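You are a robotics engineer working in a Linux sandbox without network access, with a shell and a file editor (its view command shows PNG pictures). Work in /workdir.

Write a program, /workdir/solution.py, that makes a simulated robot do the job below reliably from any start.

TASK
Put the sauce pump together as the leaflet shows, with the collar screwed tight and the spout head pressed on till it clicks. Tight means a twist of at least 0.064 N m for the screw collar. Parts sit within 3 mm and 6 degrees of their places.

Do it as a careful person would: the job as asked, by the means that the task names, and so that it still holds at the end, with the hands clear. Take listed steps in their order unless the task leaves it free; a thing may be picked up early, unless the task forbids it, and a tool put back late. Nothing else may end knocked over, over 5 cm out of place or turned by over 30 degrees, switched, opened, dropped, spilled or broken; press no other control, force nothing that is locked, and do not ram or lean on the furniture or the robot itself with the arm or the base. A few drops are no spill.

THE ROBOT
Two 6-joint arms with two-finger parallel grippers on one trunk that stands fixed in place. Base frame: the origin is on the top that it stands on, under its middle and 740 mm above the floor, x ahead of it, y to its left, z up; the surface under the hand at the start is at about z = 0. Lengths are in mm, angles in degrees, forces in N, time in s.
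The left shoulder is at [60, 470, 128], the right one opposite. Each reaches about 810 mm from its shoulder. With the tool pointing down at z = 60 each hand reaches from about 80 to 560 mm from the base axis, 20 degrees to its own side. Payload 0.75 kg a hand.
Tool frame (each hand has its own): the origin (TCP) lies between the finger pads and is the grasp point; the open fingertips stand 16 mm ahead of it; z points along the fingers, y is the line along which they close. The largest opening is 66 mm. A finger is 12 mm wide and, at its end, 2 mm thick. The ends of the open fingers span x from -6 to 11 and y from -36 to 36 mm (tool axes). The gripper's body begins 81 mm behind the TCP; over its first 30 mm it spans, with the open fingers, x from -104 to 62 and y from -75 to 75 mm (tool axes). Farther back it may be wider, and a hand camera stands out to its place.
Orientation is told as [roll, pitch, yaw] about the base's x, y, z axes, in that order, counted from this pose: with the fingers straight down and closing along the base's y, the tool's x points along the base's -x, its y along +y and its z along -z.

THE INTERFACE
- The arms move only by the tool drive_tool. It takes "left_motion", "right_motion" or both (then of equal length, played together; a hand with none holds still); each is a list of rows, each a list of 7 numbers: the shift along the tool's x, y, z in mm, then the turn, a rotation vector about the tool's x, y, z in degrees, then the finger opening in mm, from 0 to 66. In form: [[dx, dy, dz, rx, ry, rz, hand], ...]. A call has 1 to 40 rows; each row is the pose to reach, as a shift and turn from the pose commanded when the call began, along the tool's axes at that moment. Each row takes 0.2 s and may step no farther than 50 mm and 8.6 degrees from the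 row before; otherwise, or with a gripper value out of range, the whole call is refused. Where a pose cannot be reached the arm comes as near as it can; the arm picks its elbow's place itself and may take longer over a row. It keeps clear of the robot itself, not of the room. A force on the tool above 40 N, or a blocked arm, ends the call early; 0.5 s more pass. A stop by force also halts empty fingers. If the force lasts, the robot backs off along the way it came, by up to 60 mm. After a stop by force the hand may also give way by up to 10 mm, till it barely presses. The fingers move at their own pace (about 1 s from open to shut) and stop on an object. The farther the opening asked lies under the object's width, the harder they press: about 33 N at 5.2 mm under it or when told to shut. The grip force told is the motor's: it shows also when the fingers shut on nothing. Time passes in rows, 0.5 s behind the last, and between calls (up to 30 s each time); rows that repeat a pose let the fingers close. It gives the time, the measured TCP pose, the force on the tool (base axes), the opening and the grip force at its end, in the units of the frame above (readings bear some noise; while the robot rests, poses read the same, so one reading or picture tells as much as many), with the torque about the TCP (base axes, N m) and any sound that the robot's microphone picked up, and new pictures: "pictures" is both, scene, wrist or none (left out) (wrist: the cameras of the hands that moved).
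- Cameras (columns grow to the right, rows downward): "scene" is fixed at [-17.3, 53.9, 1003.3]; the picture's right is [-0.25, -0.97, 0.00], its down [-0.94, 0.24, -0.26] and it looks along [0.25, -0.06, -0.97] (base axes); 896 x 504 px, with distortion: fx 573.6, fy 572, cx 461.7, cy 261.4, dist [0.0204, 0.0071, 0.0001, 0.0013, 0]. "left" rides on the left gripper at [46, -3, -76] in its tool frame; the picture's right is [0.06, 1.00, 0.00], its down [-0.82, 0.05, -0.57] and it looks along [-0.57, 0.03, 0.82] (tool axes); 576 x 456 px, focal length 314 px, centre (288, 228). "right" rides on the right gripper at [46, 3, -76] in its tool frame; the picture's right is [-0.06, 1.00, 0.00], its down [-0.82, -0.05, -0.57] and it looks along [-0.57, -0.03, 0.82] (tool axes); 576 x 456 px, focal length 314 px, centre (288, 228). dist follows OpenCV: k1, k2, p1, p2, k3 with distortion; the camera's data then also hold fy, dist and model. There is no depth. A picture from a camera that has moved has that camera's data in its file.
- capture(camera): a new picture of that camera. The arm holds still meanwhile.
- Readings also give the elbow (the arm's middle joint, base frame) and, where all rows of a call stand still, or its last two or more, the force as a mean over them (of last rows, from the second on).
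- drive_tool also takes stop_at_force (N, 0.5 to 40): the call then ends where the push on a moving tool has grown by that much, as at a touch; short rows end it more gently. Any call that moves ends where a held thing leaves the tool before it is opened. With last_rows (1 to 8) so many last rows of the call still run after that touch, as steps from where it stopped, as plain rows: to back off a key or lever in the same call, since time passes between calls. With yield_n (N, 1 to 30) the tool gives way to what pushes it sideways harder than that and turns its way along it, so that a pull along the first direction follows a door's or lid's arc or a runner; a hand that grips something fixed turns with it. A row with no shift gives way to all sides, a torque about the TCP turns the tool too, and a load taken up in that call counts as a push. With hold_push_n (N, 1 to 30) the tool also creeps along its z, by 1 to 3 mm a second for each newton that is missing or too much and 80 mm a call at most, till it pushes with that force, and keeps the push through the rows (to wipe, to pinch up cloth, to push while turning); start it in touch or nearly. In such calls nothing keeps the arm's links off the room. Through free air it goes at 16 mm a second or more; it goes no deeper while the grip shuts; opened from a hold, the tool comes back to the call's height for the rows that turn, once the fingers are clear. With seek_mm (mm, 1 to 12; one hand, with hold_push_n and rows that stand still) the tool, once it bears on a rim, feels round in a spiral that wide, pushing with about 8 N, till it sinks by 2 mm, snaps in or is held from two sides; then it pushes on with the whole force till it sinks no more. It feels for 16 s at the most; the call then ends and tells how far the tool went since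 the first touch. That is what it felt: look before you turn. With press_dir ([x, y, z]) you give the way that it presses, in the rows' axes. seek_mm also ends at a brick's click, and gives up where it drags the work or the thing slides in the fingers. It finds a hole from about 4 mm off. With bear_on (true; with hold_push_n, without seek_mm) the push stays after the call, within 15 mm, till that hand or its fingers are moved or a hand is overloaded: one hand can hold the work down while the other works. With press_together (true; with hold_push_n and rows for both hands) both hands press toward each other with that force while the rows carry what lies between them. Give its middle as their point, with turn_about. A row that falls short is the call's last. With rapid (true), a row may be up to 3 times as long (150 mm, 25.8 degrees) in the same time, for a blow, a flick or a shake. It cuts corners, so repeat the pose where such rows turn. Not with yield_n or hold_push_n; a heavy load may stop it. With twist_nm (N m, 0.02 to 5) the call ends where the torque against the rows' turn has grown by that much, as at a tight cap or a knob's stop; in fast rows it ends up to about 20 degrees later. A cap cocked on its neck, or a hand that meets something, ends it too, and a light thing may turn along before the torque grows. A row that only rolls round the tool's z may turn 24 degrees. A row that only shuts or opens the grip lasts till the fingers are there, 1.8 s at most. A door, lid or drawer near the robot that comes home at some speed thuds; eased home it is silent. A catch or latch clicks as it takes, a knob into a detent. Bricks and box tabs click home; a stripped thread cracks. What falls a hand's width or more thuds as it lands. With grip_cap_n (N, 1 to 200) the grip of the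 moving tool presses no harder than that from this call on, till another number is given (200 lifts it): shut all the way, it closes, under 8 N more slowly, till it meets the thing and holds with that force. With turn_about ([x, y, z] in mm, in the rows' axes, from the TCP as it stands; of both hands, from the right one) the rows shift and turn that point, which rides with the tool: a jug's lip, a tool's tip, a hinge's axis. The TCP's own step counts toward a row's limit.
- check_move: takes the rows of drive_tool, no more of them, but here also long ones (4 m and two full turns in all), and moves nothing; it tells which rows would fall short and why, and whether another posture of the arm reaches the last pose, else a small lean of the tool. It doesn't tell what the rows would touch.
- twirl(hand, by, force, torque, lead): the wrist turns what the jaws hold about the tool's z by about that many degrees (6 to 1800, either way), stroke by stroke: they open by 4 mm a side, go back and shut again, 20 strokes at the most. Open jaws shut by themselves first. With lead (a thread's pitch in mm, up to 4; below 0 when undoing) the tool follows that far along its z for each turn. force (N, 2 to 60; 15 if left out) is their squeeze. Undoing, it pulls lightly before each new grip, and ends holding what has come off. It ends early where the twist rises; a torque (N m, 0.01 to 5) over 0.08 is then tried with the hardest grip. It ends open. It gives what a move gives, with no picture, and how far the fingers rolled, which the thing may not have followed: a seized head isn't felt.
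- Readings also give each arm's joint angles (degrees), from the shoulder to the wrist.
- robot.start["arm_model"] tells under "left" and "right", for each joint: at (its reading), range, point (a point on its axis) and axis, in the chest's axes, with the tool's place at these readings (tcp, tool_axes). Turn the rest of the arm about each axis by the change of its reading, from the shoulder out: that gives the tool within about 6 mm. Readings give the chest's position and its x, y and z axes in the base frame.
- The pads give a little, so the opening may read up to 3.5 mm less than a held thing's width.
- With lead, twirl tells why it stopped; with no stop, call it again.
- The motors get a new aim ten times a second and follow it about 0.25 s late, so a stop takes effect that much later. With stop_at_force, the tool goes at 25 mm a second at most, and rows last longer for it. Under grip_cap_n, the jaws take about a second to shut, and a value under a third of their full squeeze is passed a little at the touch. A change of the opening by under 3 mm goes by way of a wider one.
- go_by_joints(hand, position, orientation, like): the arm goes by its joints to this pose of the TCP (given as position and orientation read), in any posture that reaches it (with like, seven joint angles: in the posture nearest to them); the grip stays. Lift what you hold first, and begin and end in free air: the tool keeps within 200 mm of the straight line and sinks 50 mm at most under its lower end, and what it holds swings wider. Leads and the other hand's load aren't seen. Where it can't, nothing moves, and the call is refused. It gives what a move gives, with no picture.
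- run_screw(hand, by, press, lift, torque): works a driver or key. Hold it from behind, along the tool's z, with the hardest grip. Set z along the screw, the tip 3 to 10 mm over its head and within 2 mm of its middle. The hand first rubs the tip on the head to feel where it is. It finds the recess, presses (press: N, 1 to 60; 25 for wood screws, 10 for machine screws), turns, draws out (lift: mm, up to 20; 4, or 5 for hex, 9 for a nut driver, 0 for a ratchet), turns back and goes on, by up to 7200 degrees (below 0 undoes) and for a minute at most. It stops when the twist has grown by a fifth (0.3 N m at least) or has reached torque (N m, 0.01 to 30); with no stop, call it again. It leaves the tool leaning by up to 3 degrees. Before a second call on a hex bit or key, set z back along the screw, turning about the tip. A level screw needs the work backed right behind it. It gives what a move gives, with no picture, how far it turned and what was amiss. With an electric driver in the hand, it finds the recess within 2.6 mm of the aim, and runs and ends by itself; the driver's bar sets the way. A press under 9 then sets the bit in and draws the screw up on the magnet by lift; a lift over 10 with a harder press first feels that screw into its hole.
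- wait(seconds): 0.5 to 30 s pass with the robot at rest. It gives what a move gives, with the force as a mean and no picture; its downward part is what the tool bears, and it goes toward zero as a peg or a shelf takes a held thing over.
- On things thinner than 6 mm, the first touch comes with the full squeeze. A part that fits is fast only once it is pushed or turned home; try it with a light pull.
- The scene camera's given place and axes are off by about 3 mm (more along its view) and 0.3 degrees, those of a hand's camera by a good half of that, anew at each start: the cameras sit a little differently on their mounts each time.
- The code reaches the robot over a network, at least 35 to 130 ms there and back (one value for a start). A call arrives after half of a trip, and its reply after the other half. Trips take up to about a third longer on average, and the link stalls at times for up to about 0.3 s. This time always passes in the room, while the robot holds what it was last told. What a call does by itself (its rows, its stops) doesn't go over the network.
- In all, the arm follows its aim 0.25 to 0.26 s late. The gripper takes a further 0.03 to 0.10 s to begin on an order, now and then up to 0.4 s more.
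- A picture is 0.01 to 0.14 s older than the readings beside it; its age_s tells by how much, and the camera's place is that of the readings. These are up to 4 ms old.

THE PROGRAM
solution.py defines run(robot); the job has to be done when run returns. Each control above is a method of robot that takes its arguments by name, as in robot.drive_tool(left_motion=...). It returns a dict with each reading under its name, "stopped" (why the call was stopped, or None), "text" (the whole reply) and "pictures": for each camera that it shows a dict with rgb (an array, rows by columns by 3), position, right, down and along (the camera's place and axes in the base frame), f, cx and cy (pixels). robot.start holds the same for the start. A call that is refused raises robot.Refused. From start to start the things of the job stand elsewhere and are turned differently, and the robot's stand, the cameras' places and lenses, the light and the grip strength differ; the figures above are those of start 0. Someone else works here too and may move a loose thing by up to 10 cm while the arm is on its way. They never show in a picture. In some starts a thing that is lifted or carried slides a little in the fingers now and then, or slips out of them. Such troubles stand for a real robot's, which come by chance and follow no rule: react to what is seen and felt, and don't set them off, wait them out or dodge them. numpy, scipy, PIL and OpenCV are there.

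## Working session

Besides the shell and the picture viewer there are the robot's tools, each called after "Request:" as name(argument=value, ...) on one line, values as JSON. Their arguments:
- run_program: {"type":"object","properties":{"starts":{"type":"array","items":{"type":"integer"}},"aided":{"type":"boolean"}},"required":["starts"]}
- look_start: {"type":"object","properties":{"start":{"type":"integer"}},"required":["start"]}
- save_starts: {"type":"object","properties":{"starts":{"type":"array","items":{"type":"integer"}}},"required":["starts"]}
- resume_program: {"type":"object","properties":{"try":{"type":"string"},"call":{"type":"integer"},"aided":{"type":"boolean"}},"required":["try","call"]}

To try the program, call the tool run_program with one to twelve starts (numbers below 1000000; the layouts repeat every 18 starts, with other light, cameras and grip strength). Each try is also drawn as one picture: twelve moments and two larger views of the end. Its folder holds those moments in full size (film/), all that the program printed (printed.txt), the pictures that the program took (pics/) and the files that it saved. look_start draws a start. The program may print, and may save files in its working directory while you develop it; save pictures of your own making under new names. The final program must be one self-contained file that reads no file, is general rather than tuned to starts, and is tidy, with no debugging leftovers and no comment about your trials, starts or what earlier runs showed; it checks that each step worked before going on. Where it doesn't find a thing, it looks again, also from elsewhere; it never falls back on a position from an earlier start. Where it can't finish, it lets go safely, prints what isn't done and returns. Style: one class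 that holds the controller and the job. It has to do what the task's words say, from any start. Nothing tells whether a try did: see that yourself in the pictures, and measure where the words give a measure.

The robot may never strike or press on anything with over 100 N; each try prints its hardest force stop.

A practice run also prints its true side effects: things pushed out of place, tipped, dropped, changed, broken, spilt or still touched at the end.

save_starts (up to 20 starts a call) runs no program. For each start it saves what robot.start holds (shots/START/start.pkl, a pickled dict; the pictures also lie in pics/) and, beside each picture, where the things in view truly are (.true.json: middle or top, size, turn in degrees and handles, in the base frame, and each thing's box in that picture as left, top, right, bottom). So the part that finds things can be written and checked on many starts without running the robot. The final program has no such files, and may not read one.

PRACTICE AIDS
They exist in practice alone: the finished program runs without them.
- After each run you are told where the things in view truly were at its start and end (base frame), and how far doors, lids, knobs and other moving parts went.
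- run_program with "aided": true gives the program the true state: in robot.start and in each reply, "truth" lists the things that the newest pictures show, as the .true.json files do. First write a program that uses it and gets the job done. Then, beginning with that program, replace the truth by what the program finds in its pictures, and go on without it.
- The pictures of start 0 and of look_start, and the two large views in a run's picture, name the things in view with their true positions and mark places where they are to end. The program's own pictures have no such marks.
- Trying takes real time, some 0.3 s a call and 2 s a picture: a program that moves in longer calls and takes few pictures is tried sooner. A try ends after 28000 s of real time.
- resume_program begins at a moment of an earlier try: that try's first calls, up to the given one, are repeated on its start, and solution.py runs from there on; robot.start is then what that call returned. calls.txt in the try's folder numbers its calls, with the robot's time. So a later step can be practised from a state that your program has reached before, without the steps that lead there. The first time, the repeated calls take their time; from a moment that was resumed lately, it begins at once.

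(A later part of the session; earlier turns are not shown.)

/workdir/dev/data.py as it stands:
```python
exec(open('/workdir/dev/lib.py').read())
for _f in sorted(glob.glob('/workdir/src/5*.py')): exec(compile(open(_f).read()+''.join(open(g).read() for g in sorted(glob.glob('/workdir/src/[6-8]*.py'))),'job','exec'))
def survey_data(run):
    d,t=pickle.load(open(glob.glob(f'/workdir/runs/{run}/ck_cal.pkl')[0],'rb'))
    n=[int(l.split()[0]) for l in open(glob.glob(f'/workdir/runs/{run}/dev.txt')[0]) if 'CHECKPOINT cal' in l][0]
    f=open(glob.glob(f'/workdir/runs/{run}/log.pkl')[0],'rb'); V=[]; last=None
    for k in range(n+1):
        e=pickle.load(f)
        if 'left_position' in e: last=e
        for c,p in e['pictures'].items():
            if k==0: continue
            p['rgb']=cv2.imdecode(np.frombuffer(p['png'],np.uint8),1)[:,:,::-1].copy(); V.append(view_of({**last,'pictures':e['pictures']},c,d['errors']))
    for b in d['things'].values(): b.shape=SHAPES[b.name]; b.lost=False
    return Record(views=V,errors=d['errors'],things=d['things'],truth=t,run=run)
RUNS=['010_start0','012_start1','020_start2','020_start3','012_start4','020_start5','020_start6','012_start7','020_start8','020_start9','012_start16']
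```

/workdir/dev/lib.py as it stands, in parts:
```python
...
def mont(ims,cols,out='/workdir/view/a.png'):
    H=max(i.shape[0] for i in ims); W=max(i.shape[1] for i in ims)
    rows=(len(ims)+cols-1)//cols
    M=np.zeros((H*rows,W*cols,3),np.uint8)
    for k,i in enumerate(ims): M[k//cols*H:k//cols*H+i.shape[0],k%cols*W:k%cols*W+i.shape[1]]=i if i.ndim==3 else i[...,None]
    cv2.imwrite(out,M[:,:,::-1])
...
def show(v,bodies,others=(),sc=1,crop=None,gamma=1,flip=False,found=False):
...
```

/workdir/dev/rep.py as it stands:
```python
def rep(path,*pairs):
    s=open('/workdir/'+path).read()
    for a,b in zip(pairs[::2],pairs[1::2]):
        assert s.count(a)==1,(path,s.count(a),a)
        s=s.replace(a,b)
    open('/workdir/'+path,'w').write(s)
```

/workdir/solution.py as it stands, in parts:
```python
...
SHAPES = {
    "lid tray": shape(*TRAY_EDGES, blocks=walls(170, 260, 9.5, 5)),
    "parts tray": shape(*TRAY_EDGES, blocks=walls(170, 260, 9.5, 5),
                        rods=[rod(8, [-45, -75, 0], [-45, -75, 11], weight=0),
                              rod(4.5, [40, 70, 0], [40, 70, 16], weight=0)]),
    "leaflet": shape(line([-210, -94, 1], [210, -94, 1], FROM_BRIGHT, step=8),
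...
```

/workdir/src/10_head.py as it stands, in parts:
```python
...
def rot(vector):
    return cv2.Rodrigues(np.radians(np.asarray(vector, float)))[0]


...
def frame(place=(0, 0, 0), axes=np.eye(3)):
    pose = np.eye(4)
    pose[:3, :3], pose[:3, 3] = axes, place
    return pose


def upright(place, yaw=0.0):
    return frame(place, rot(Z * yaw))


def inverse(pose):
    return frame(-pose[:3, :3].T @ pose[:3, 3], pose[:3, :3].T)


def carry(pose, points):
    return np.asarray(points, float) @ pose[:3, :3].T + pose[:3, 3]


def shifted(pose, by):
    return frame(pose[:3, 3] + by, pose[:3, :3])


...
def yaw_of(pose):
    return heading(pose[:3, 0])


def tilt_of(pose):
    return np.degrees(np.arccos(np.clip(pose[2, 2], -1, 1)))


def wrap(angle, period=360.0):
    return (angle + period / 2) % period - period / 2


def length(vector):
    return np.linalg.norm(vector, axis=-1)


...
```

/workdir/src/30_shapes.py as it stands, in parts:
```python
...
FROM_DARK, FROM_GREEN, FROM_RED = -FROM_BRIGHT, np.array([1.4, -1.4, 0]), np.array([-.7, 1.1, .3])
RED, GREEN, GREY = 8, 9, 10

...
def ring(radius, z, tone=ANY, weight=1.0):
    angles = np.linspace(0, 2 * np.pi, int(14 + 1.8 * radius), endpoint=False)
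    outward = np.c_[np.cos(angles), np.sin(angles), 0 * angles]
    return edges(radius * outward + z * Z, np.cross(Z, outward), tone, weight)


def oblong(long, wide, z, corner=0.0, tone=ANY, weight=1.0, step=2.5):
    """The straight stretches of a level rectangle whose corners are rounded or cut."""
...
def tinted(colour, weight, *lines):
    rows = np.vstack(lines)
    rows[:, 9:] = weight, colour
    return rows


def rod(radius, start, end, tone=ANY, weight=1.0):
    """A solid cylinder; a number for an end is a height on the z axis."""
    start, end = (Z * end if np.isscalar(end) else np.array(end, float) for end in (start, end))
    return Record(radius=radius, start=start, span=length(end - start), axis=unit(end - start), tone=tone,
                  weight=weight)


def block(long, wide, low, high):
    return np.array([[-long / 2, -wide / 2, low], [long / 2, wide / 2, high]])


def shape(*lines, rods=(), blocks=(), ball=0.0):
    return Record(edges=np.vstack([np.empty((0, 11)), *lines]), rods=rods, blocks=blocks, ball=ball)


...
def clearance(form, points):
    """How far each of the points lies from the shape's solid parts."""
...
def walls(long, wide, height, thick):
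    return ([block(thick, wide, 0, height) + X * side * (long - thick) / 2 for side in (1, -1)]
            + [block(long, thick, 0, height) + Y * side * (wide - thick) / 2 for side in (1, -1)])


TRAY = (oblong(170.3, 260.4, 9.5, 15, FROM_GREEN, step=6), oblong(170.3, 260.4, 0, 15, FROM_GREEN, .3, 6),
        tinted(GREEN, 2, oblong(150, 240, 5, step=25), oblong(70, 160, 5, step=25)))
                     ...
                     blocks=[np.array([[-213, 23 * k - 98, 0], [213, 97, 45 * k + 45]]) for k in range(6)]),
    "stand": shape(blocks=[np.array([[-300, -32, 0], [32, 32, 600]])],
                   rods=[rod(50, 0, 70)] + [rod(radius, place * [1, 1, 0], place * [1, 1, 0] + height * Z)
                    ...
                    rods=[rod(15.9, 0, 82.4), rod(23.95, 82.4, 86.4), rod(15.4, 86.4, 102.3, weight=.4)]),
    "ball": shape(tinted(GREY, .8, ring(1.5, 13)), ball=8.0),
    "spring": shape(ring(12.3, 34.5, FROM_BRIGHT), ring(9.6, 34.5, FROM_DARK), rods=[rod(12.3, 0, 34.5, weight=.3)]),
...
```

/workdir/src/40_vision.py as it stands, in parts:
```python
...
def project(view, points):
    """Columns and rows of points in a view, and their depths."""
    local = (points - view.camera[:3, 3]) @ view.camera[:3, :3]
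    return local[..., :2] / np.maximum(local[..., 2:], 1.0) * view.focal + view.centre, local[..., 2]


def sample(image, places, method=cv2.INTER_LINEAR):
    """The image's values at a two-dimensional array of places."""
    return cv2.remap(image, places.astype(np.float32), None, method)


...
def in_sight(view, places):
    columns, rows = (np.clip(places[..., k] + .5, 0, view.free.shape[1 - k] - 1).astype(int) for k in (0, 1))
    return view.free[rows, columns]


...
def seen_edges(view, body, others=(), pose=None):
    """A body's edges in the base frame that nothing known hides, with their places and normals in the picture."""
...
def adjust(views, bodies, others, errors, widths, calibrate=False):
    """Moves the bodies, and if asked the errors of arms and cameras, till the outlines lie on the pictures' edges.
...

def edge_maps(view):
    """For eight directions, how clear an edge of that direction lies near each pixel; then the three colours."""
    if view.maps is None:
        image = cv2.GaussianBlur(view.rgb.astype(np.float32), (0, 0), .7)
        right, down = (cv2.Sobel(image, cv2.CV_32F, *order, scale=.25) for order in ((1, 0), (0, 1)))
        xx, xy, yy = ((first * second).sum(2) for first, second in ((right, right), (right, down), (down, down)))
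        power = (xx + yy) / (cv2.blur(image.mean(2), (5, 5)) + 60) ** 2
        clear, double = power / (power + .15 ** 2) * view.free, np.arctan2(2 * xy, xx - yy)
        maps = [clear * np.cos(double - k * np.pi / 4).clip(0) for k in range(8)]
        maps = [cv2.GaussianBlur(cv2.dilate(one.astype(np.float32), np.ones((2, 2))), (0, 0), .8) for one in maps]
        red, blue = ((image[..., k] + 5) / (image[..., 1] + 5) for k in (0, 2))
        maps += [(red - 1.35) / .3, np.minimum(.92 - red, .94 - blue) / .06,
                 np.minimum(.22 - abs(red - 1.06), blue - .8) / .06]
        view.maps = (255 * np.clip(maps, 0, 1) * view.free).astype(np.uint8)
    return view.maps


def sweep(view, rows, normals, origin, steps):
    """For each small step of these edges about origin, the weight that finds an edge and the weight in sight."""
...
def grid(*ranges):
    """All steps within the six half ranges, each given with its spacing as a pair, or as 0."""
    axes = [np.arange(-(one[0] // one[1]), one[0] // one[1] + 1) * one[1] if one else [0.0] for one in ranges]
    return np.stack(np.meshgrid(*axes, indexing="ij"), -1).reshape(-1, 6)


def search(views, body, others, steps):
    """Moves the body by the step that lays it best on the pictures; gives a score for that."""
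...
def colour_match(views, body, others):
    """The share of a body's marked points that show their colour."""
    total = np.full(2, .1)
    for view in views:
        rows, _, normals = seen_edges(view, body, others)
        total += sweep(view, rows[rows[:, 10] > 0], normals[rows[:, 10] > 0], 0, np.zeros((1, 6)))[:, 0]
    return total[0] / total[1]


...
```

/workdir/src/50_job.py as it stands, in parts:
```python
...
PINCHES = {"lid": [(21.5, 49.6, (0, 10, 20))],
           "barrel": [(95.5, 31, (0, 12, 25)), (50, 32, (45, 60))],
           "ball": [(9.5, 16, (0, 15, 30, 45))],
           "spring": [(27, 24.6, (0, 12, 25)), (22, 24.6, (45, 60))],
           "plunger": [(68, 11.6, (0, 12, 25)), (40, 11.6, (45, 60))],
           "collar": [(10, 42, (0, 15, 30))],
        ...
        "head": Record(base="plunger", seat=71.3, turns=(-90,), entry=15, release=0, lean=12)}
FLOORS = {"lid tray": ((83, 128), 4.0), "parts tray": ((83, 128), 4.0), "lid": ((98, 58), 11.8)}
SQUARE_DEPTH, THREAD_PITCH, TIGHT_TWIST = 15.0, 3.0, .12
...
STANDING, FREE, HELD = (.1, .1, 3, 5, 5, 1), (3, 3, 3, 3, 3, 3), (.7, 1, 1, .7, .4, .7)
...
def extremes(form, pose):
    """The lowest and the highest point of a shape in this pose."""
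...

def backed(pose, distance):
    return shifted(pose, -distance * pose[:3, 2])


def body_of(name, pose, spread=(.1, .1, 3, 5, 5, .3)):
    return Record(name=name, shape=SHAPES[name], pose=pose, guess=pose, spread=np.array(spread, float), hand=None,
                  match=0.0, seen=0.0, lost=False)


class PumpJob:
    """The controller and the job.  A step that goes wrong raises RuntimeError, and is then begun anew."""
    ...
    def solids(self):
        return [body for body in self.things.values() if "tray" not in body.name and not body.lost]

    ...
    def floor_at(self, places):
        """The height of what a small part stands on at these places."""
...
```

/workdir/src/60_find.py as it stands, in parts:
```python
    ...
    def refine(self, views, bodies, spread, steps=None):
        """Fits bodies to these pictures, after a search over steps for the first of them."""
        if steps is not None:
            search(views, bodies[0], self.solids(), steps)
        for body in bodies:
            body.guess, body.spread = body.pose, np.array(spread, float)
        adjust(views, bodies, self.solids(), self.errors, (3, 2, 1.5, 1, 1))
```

```bash
cd /workdir; cat > /tmp/e.py <<'E'
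exec(open('/workdir/dev/rep.py').read())
rep('src/50_job.py',
'''FLOORS = {''','''# How a part may have come to rest other than upright: its axis' tilt and its roll about that axis.
TUMBLES = {"barrel": [(84.5, 0)], "spring": [(90, 0)], "plunger": [(95.5, 0)], "collar": [(180, 0), (90, 0)],
           "head": [(180, 0), (90, 80), (90, -80)]}
TABLE = np.array([[-60, -480], [640, 480]])
FLOORS = {''',
'''def backed(''','''def resting(name, tilt=0, roll=0, turns=(0,)):
    """Poses in which a thing rests on the table with its middle over the origin."""
    pose = frame(axes=rot(Y * tilt) @ rot(Z * roll)) @ frame(-Z * np.mean(extremes(SHAPES[name], frame())))
    return [upright(-Z * extremes(SHAPES[name], pose)[0], turn) @ pose for turn in turns]


def rests(name, fallen):
    """The poses with which to scan the table for a thing, and those to try at the likeliest places."""
    if name not in PINCHES or name == "lid":
        turns = range(-120, -60, 3) if name == "leaflet" else range(0, 180, 3)
        return resting(name, turns=turns[::2]), resting(name, turns=turns)
    first = [frame(), frame(7 * Z)] if name == "ball" else [frame()]
    every = resting(name, turns=range(0, 360, 10)) if name == "head" else list(first)
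    for tilt, roll in TUMBLES.get(name, ()):
        if fallen or tilt == 180:
            poses = resting(name, tilt, roll, range(0, 360, 10) if name == "head" or tilt < 180 else (0,))
            first, every = first + poses[::2] * (tilt < 180), every + poses
    return first, every


def backed(''')
rep('src/60_find.py',
'''        adjust(views, bodies, self.solids(), self.errors, (3, 2, 1.5, 1, 1))
''','''        adjust(views, bodies, self.solids(), self.errors, (3, 2, 1.5, 1, 1))
        for body in bodies:
            body.match *= min(1.0, .3 + colour_match(views, body, self.solids()))

    def taken(self, name, place):
        """Whether something that is already known stands where this thing would be."""
        for other in (*self.things.values(), *self.fixtures.values()):
            if other.name != name and not other.lost and not other.hand:
                local = carry(inverse(other.pose), place + 6 * Z)
                if "tray" in other.name:
                    if "tray" in name and length(local) < 150:
                        return True
                elif (name, other.name) != ("lid tray", "lid") and clearance(other.shape, local) < 4:
                    return True
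        return False

    def scan(self, views, name, area=TABLE, fallen=False):
        """The likeliest poses of a thing within an area of the table, best first."""
        small = name in PINCHES and name != "lid"
        (first, every), step, probe, hits = rests(name, fallen), 2 if small else 4, body_of(name, frame()), []
        steps = grid(0, 0, 0, (12 * step, step), (12 * step, step), 0)
        for centre in np.mgrid[area[0, 0]:area[1, 0]:25 * step, area[0, 1]:area[1, 1]:25 * step, :1].reshape(3, -1).T:
            steps[:, 5] = self.floor_at(steps[:, 3:] + centre) if small else 4 * (name == "lid")
            for pose in first:
                probe.pose = shifted(pose, centre)
                hits.append((search(views, probe, (), steps), probe.pose[:3, 3] - pose[:3, 3]))
        places, found = [], []
        for _, place in sorted(hits, key=lambda hit: -hit[0]):
            if len(places) < 12 and all(length(place - other) > 12 for other in places) and not self.taken(name, place):
                places.append(place)
                bodies = [body_of(name, shifted(pose, place)) for pose in every]
                scores = [search(views, body, self.solids(), grid(0, 0, 0, (6, 1), (6, 1), 0)) for body in bodies]
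                found.append((max(scores), bodies[np.argmax(scores)]))
        found = [body for _, body in sorted(found, key=lambda hit: -hit[0])[:4]]
        for body in found:
            self.refine(views, [body], spread_of(body))
        return sorted(found, key=lambda body: -body.match * body.seen / (body.seen + 30))
''')
rep('src/50_job.py','''def body_of(''','''def spread_of(body):
    return STANDING if abs(body.pose[2, 2]) > .999 and body.name != "ball" else FREE


def body_of(''')
E
python /tmp/e.py; cat > dev/d2.py <<'E'
exec(open('/workdir/dev/data.py').read())
def job_of(D):
    j=PumpJob.__new__(PumpJob); j.errors=D.errors; j.things={}; j.fixtures={'stand':body_of('stand',frame())}; j.built=['jar']; return j
if __name__=='__main__':
  for run in RUNS[int(sys.argv[1])::2]:
    D=survey_data(run); T=D.things; j=job_of(D); print(run,end=' '); sc=[v for v in D.views if v.name=='scene']; t=time.time()
    lf=D.truth['sauce pump leaflet']; T['leaflet']=body_of('leaflet',upright([*lf['centre'][:2],0],lf['yaw']))
    for n in ('jar','lid','parts tray','lid tray','leaflet','collar','head','barrel','plunger','spring','ball'):
        small=n in PINCHES and n!='lid'
        C=j.scan(D.views if small else sc,n); b=C[0]; d=length(b.pose[:2,3]-T[n].pose[:2,3]); dy=wrap(yaw_of(b.pose)-yaw_of(T[n].pose),360 if n=='head' else 180)*(n=='head' or not small)
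        print(f"{n[:3]+n[-1]}{'' if d<4 and abs(dy)<4 and tilt_of(b.pose)<10 else '!!%.0f,%.0f,%.0f'%(d,dy,tilt_of(b.pose))} {100*b.match:.0f}/{100*max([c.match for c in C[1:] if length(c.pose[:2,3]-b.pose[:2,3])>10]+[0]):.0f} s{b.seen:.0f}",end=' | ')
        (j.fixtures if n=='leaflet' else j.things)[n]=b if small else T[n]
    print('t%.0f'%(time.time()-t))
E
export OMP_NUM_THREADS=1 OPENBLAS_NUM_THREADS=1; (python dev/d2.py 0 > /tmp/o0 & python dev/d2.py 1 > /tmp/o1; wait); cat /tmp/o0 /tmp/o1
```

```text
Still running in the background as job /tmp/bash_jobs.1000/549e5e4b04c7 (pid 4439).
```

```bash
cat /tmp/bash_jobs.1000/549e5e4b04c7/stdout /tmp/bash_jobs.1000/549e5e4b04c7/stderr
```

```text
010_start0 jarr 42/31 s132 | lidd 60/32 s164 | pary 67/63 s89 | lidy 63/34 s92 | leat!!760,-18,0 0/0 s0 | colr 60/20 s659 | head 57/10 s848 | barl 58/27 s308 | plur 52/32 s56 | sprg 58/24 s473 | ball!!357,0,1 37/35 s114 | t106
020_start2 jarr 54/39 s143 | lidd 67/39 s178 | pary 69/63 s102 | lidy 63/33 s97 | leat!!18,0,0 0/0 s0 | colr 54/20 s403 | head 56/12 s942 | barl 59/26 s830 | plur 59/28 s78 | sprg 41/26 s334 | ball 39/44 s159 | t101
012_start4 jarr 35/29 s83 | lidd!!6,-0,0 62/27 s116 | pary 63/44 s53 | lidy 44/44 s65 | leat!!741,-30,0 0/0 s0 | colr 60/24 s629 | head 55/11 s80 | barl 61/29 s991 | plur 61/31 s408 | sprg 44/30 s84 | ball 45/39 s154 | t103
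020_start6 jarr 47/31 s108 | lidd 64/32 s137 | pary 67/63 s77 | lidy 63/41 s77 | leat!!760,-21,0 0/0 s0 | colr 59/16 s874 | head 66/15 s73 | barl 52/23 s574 | plur 59/36 s683 | sprg 35/24 s165 | ball 49/26 s188 | t115
020_start8 jarr 57/34 s142 | lidd 66/31 s185 | pary!!441,-2,0 65/66 s105 | lidy 65/39 s105 | leat!!11,0,0 0/0 s0 | colr 59/22 s630 | head 57/14 s358 | barl 61/26 s946 | plur 61/28 s297 | sprg 50/22 s231 | ball 52/36 s117 | t112
012_start16 jarr 48/33 s108 | lidd 67/31 s129 | pary 68/0 s76 | lidy 63/35 s66 | leat!!746,18,0 0/0 s0 | colr 61/19 s134 | head 57/7 s818 | barl 48/29 s555 | plur 57/36 s684 | sprg 39/24 s396 | ball 44/40 s236 | t95
012_start1 jarr 47/35 s138 | lidd 67/30 s166 | pary 65/55 s92 | lidy 56/16 s86 | leat!!17,2,0 0/0 s0 | colr 59/22 s761 | head 55/19 s848 | barl 55/28 s343 | plur 61/31 s825 | sprg 48/27 s232 | ball 50/44 s180 | t111
020_start3 jarr 57/41 s156 | lidd 66/33 s195 | pary!!432,3,0 67/68 s111 | lidy 67/30 s111 | leat!!826,-33,0 0/0 s0 | colr 60/20 s539 | head 60/13 s961 | barl 60/40 s645 | plur 56/28 s659 | sprg 53/23 s517 | ball 45/39 s266 | t102
020_start5 jarr 50/32 s117 | lidd 69/33 s144 | pary 68/68 s81 | lidy 68/37 s82 | leat!!758,15,0 0/0 s0 | colr 60/21 s441 | head 60/12 s888 | barl 56/30 s854 | plur 56/32 s570 | sprg 52/26 s449 | ball!!415,-0,1 38/44 s110 | t111
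012_start7 jarr 44/36 s100 | lidd!!5,-0,0 65/33 s115 | pary 68/64 s74 | lidy 64/42 s52 | leat!!746,-21,0 0/0 s0 | colr 53/16 s907 | head 61/12 s476 | barl 52/27 s114 | plur 30/33 s704 | sprg 44/25 s184 | ball 44/38 s212 | t114
020_start9 jarr 39/33 s94 | lidd!!5,0,0 64/33 s112 | pary!!454,3,0 65/61 s63 | lidy 65/40 s63 | leat!!742,-4,0 0/0 s0 | colr 68/23 s103 | head 61/12 s626 | barl 61/32 s973 | plur 65/29 s632 | sprg 49/28 s408 | ball 53/42 s162 | t110
```

```bash
cd /workdir; cat > /tmp/a.py <<'E'
__name__='x'
exec(open('/workdir/dev/d2.py').read())
ims=[]
for run in ('012_start7','020_start3'):
    D=survey_data(run); T=D.things; j=job_of(D); j.things=dict(T)
    lf=D.truth['sauce pump leaflet']; print(lf); L=body_of('leaflet',upright([*lf['centre'][:2],0],lf['yaw'])); L.shape=Record(**{**L.shape.__dict__,'blocks':()})
    b=T['plunger']; print(b.pose[:3,3],colour_match(D.views,b,j.solids())); j.refine(D.views,[b],STANDING); print(b.match,b.seen,b.pose[:3,3])
    V=sorted(D.views,key=lambda v:-in_sight(v,seen_edges(v,L)[1]).sum())
    ims+=[show(v,[L],sc=1) for v in V[:3]]
mont([cv2.resize(i,None,fx=.7,fy=.7,interpolation=cv2.INTER_AREA) for i in ims],3)
E
python /tmp/a.py
```

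```text
{'name': 'sauce pump leaflet', 'centre': [614.0, 105.0, 133.0], 'size': [420.0, 193.0, 265.0], 'yaw': -90.0, 'tilt': 0, 'foot_top_z': [0.0, 265.0]}
[424. 115.   0.] 0.20337580372279052
0.29966974045808686 699.9732592646335 [424.41 114.6    0.31]
{'name': 'sauce pump leaflet', 'centre': [502.0, 118.0, 133.0], 'size': [420.0, 193.0, 265.0], 'yaw': -87.0, 'tilt': 0, 'foot_top_z': [0.0, 265.0]}
[ 342. -211.    0.] 1.0000000241864992
0.5614423747181964 665.7996959775132 [ 341.8  -212.81    0.79]
```

View /workdir/view/a.png

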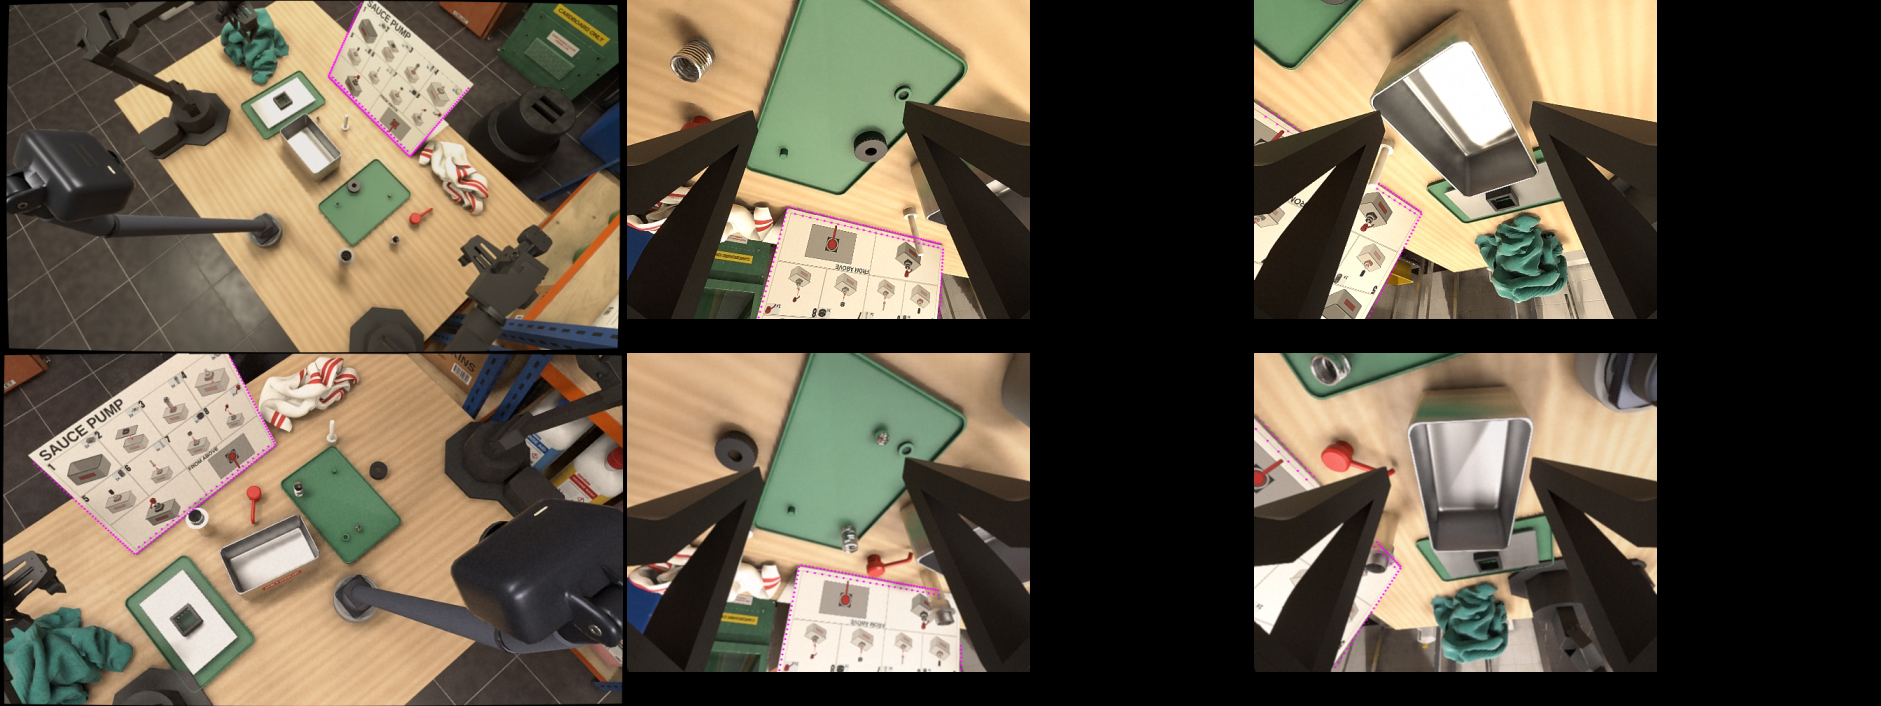

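```bash
cd /workdir; cat > /tmp/a.py <<'E'
exec(open('/workdir/dev/data.py').read())
for run in RUNS:
    D=survey_data(run); T=D.things; others=[T['jar'],T['lid']]; S={}
    for v in D.views:
        im=cv2.GaussianBlur(v.rgb.astype(np.float32),(0,0),.7)+5; r,g,b=np.moveaxis(im,2,0)
        w=np.median((b/r)[(r>1.08*g)&(r<1.4*g)&(g>1.12*b)&(g>90)]); S.setdefault('w',[]).append(w)
        gr=np.array([[x,y,0] for x in range(100,400,10) for y in range(-400,-300,10)]); pl,d=project(v,gr); k=in_sight(v,pl)
        if k.any(): c=sample(im,pl[k][None])[0]; S.setdefault('table',[]).extend(c[:,2]/c[:,0]-w)
        for n in ('plunger','ball','collar','lid','jar'):
            rows,pl,_=seen_edges(v,T[n],others); k=in_sight(v,pl)&(rows[:,10]>0)
            if k.any(): c=sample(im,pl[k][None])[0]; S.setdefault(n,[]).extend(c[:,2]/c[:,0]-w)
    print(run,*[f"{n} {(100*np.percentile(s,[15,50,85])).round().astype(int)}" for n,s in S.items()])
E
python /tmp/a.py
```

```text
010_start0 w [66 68 72] table [-6 -3  0] plunger [26 31 33] ball [13 19 23] collar [14 29 31] lid [28 31 34] jar [26 30 34]
012_start1 w [66 67 70] table [-4 -2 -1] plunger [10 17 22] ball [16 21 26] collar [29 30 32] lid [27 32 35] jar [26 31 34]
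020_start2 w [60 63 68] table [-5 -2  0] plunger [20 22 26] ball [ 7 16 21] collar [22 26 28] lid [25 32 34] jar [24 29 32]
020_start3 w [63 65 68] table [-5 -3 -1] plunger [20 22 26] ball [18 21 25] collar [23 27 30] lid [23 32 34] jar [25 29 32]
012_start4 w [62 65 68] table [-5 -4 -2] plunger [15 20 23] ball [11 21 26] collar [27 28 31] lid [25 31 33] jar [27 30 33]
020_start5 w [64 68 70] table [-6 -4 -2] plunger [10 18 21] ball [ 7 12 21] collar [19 25 29] lid [26 28 31] jar [25 28 32]
020_start6 w [67 69 71] table [-5 -3 -1] plunger [11 18 25] ball [16 23 26] collar [24 27 31] lid [29 31 33] jar [25 31 35]
012_start7 w [58 61 62] table [-5 -3 -1] plunger [ 4 10 16] ball [15 24 28] collar [22 24 27] lid [22 32 38] jar [20 27 33]
020_start8 w [61 64 65] table [-5 -4 -2] plunger [18 20 24] ball [19 22 26] collar [16 25 30] lid [28 31 40] jar [23 29 32]
020_start9 w [70 71 71] table [-4 -1  2] plunger [18 24 27] ball [14 18 23] collar [26 27 30] lid [29 29 31] jar [29 30 33]
012_start16 w [64 66 68] table [-4 -2  1] plunger [16 19 24] ball [15 22 24] collar [20 33 37] lid [29 32 39] jar [27 30 34]
```

```bash
cd /workdir; cat > /tmp/e.py <<'E'
exec(open('/workdir/dev/rep.py').read())
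s=open('/workdir/src/30_shapes.py').read()
a=s.index('TRAY = ('); b=s.index('    "stand":')
s=s[:a]+'''TRAY = shape(oblong(170.3, 260.4, 9.5, 15, FROM_GREEN, step=6), oblong(170.3, 260.4, 0, 15, FROM_GREEN, .3, 6),
             tinted(GREEN, 2, oblong(150, 240, 5, step=25), oblong(70, 160, 5, step=25)),
             blocks=walls(170, 260, 9.5, 5),
             rods=[rod(11, [44 * side, 73 * side, 0], [44 * side, 73 * side, 14], weight=0) for side in (1, -1)])
SHAPES = {
    "lid tray": TRAY,
    "parts tray": TRAY,
    "leaflet": shape(oblong(297, 420, 2, step=8), tinted(GREY, 1, oblong(285, 408, 2, step=16)),
                     blocks=[block(297, 420, 0, 2)]),
'''+s[b:]
open('/workdir/src/30_shapes.py','w').write(s)
rep('src/30_shapes.py','RED, GREEN, GREY = 8, 9, 10','RED, GREEN, GREY, PLAIN = 8, 9, 10, 11',
'shape(tinted(GREY, .8, ring(1.5, 13)), ball=8.0)','shape(tinted(GREY, .8, ring(1.5, 13)), tinted(PLAIN, .3, ring(15, 6)), ball=8.0)')
rep('src/40_vision.py','''        red, blue = ((image[..., k] + 5) / (image[..., 1] + 5) for k in (0, 2))
        maps += [(red - 1.35) / .3, np.minimum(.92 - red, .94 - blue) / .06,
                 np.minimum(.22 - abs(red - 1.06), blue - .8) / .06]
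        view.maps = (255 * np.clip(maps, 0, 1) * view.free).astype(np.uint8)
''','''        view.maps = (255 * np.array(maps + colour_maps(image)) * view.free).astype(np.uint8)
''',
'then the three colours','then the colour maps',
'''def edge_maps(view):''','''def colour_maps(image):
    """How surely each pixel is red, green, grey (against the wood's tint), and as plain as table or tray."""
    r, g, b = np.moveaxis(image + 5, 2, 0)
    wood = (r > 1.08 * g) & (r < 1.4 * g) & (g > 1.12 * b) & (g > 90)
    bluer = b / r - (np.median((b / r)[wood]) if wood.sum() > 2000 else .66)
    red, green, grey = np.clip([(r / g - 1.35) / .3, np.minimum(.92 - r / g, .94 - b / g) / .06,
                                np.minimum(r / g - .84, bluer - .04) / .06], 0, 1)
    return [red, green, grey, 1 - np.maximum(red, grey)]


def edge_maps(view):''',
'''    """The share of a body's marked points that show their colour."""
    total = np.full(2, .1)
    for view in views:
        rows, _, normals = seen_edges(view, body, others)
        total += sweep(view, rows[rows[:, 10] > 0], normals[rows[:, 10] > 0], 0, np.zeros((1, 6)))[:, 0]
    return total[0] / total[1]
''','''    """The share of a body's marked points that show their colour, for the colour that is found least."""
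    total = np.full((4, 2), .1)
    for view in views:
        rows, _, normals = seen_edges(view, body, others)
        for colour in set(rows[:, 10]) - {0}:
            chosen = rows[:, 10] == colour
            total[int(colour) - RED] += sweep(view, rows[chosen], normals[chosen], 0, np.zeros((1, 6)))[:, 0]
    return (total[:, 0] / total[:, 1]).min()
''')
rep('src/50_job.py','''        turns = range(-120, -60, 3) if name == "leaflet" else range(0, 180, 3)
        return resting(name, turns=turns[::2]), resting(name, turns=turns)
''','''        every = resting(name, -63, 0, range(-30, 30, 2)) if name == "leaflet" else resting(name, 0, 0, range(0, 180, 3))
        return every[::2], every
''','TABLE = np.array([[-60, -480], [640, 480]])','TABLE = np.array([[-50, -425], [575, 450]])')
rep('src/60_find.py','steps[:, 5] = self.floor_at(steps[:, 3:] + centre) if small else 4 * (name == "lid")','steps[:, 5] = self.floor_at(steps[:, 3:] + centre) if small else 4.0 * (name == "lid")')
rep('dev/d2.py',"T['leaflet']=body_of('leaflet',upright([*lf['centre'][:2],0],lf['yaw']))","T['leaflet']=body_of('leaflet',upright([lf['centre'][0]-27,lf['centre'][1],0],lf['yaw']+90))",
"'parts tray','lid tray','leaflet'","'lid tray','parts tray','leaflet'",
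"C=j.scan(D.views if small else sc,n)","t0=time.time(); C=j.scan(D.views if small or n=='leaflet' else sc,n,*([T['lid'].pose[:2,3]+[[-50],[60]]] if n=='lid tray' else [np.array([[450,-200],[750,300]])] if n=='leaflet' else []))",
"tilt_of(b.pose)<10 else","(tilt_of(b.pose)<10 or n=='leaflet') else",
"s{b.seen:.0f}","s{b.seen:.0f} t{time.time()-t0:.0f}")
E
python /tmp/e.py; export OMP_NUM_THREADS=1 OPENBLAS_NUM_THREADS=1; (timeout 570 python -u dev/d2.py 0 > /tmp/o0 & timeout 570 python -u dev/d2.py 1 > /tmp/o1; wait); cat /tmp/o0 /tmp/o1
```

```text
010_start0 jarr 42/31 s132 t6 | lidd 60/32 s164 t8 | lidy 63/41 s92 t1 | pary 67/0 s89 t6 | leat!!4,0,60 68/48 s466 t11 | colr 60/19 s659 t5 | head 57/13 s848 t28 | barl 58/27 s308 t6 | plur!!142,-0,0 26/26 s643 t6 | sprg!!355,-0,0 24/20 s230 t4 | ball 46/24 s96 t6 | t87
020_start2 jarr 54/39 s143 t5 | lidd 67/39 s178 t7 | lidy 63/29 s98 t2 | pary 69/35 s102 t7 | leat!!5,-0,60 73/42 s410 t9 | colr 54/20 s403 t5 | head 57/13 s943 t28 | barl 59/26 s830 t6 | plur 59/32 s76 t5 | sprg 42/30 s334 t3 | ball 46/31 s152 t6 | t85
012_start4 jarr 35/29 s83 t5 | lidd!!6,0,0 62/34 s116 t9 | lidy 44/44 s65 t1 | pary 63/0 s54 t5 | leat!!9,-0,60 68/50 s420 t9 | colr 60/18 s629 t5 | head 58/13 s75 t19 | barl 61/28 s991 t6 | plur 61/31 s408 t5 | sprg 44/30 s84 t3 | ball 46/37 s157 t6 | t72
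020_start6 jarr 47/31 s108 t5 | lidd 64/32 s137 t8 | lidy 63/41 s77 t2 | pary 67/0 s77 t5 | leat!!4,-0,61 67/46 s433 t11 | colr 59/17 s874 t5 | head 66/15 s73 t21 | barl 52/24 s574 t8 | plur 59/35 s683 t8 | sprg 35/28 s165 t5 | ball 49/34 s188 t9 | t88
020_start8 jarr 57/34 s143 t8 | lidd 66/31 s185 t11 | lidy 65/28 s105 t2 | pary 66/26 s99 t9 | leat!!5,-0,60 70/52 s474 t16 | colr 59/19 s630 t8 | head 57/14 s358 t26 | barl 61/25 s946 t10 | plur 61/28 s297 t8 | sprg 49/33 s231 t5 | ball 50/34 s116 t9 | t112
012_start16 jarr 48/33 s108 t9 | lidd 67/28 s129 t11 | lidy 60/36 s71 t2 | pary 68/0 s76 t9 | leat!!8,-0,59 66/54 s420 t12 | colr 61/19 s134 t7 | head 57/7 s818 t31 | barl 48/28 s555 t10 | plur 57/27 s684 t7 | sprg 39/24 s396 t4 | ball 44/24 s236 t9 | t111
012_start1 jarr 47/35 s138 t6 | lidd 67/30 s166 t10 | lidy 55/27 s87 t2 | pary 65/24 s92 t8 | leat 72/52 s378 t9 | colr 59/22 s761 t7 | head 55/13 s848 t28 | barl 55/28 s343 t7 | plur 61/32 s825 t5 | sprg 48/27 s232 t4 | ball 50/38 s180 t8 | t93
020_start3 jarr 57/41 s156 t5 | lidd 66/33 s195 t9 | lidy 67/44 s111 t2 | pary 68/0 s99 t7 | leat!!6,-0,61 63/45 s438 t8 | colr 60/20 s539 t5 | head 60/11 s961 t21 | barl 60/32 s645 t7 | plur 57/24 s659 t5 | sprg 53/23 s517 t4 | ball 46/36 s266 t6 | t80
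020_start5 jarr 50/32 s116 t5 | lidd 69/33 s144 t6 | lidy 68/18 s82 t1 | pary 68/28 s81 t5 | leat!!5,-0,59 65/52 s406 t10 | colr 60/20 s441 t4 | head 60/13 s888 t21 | barl 56/30 s854 t7 | plur 56/28 s570 t6 | sprg 53/26 s449 t4 | ball 44/34 s57 t8 | t78
012_start7 jarr 44/36 s100 t5 | lidd!!4,-0,0 66/30 s115 t6 | lidy 64/42 s52 t1 | pary 68/34 s74 t6 | leat!!6,-0,61 66/53 s428 t8 | colr 53/23 s907 t6 | head 61/13 s476 t23 | barl 52/23 s114 t9 | plur 58/25 s704 t8 | sprg 44/26 s184 t5 | ball 44/29 s211 t10 | t86
020_start9 jarr 39/33 s94 t8 | lidd!!5,0,0 64/29 s112 t11 | lidy 65/0 s63 t3 | pary 61/31 s67 t10 | leat!!8,-1,59 68/64 s433 t16 | colr 68/23 s103 t7 | head 61/6 s626 t34 | barl 61/29 s975 t10 | plur 65/29 s632 t9 | sprg 50/28 s409 t5 | ball 52/29 s163 t8 | t121
```

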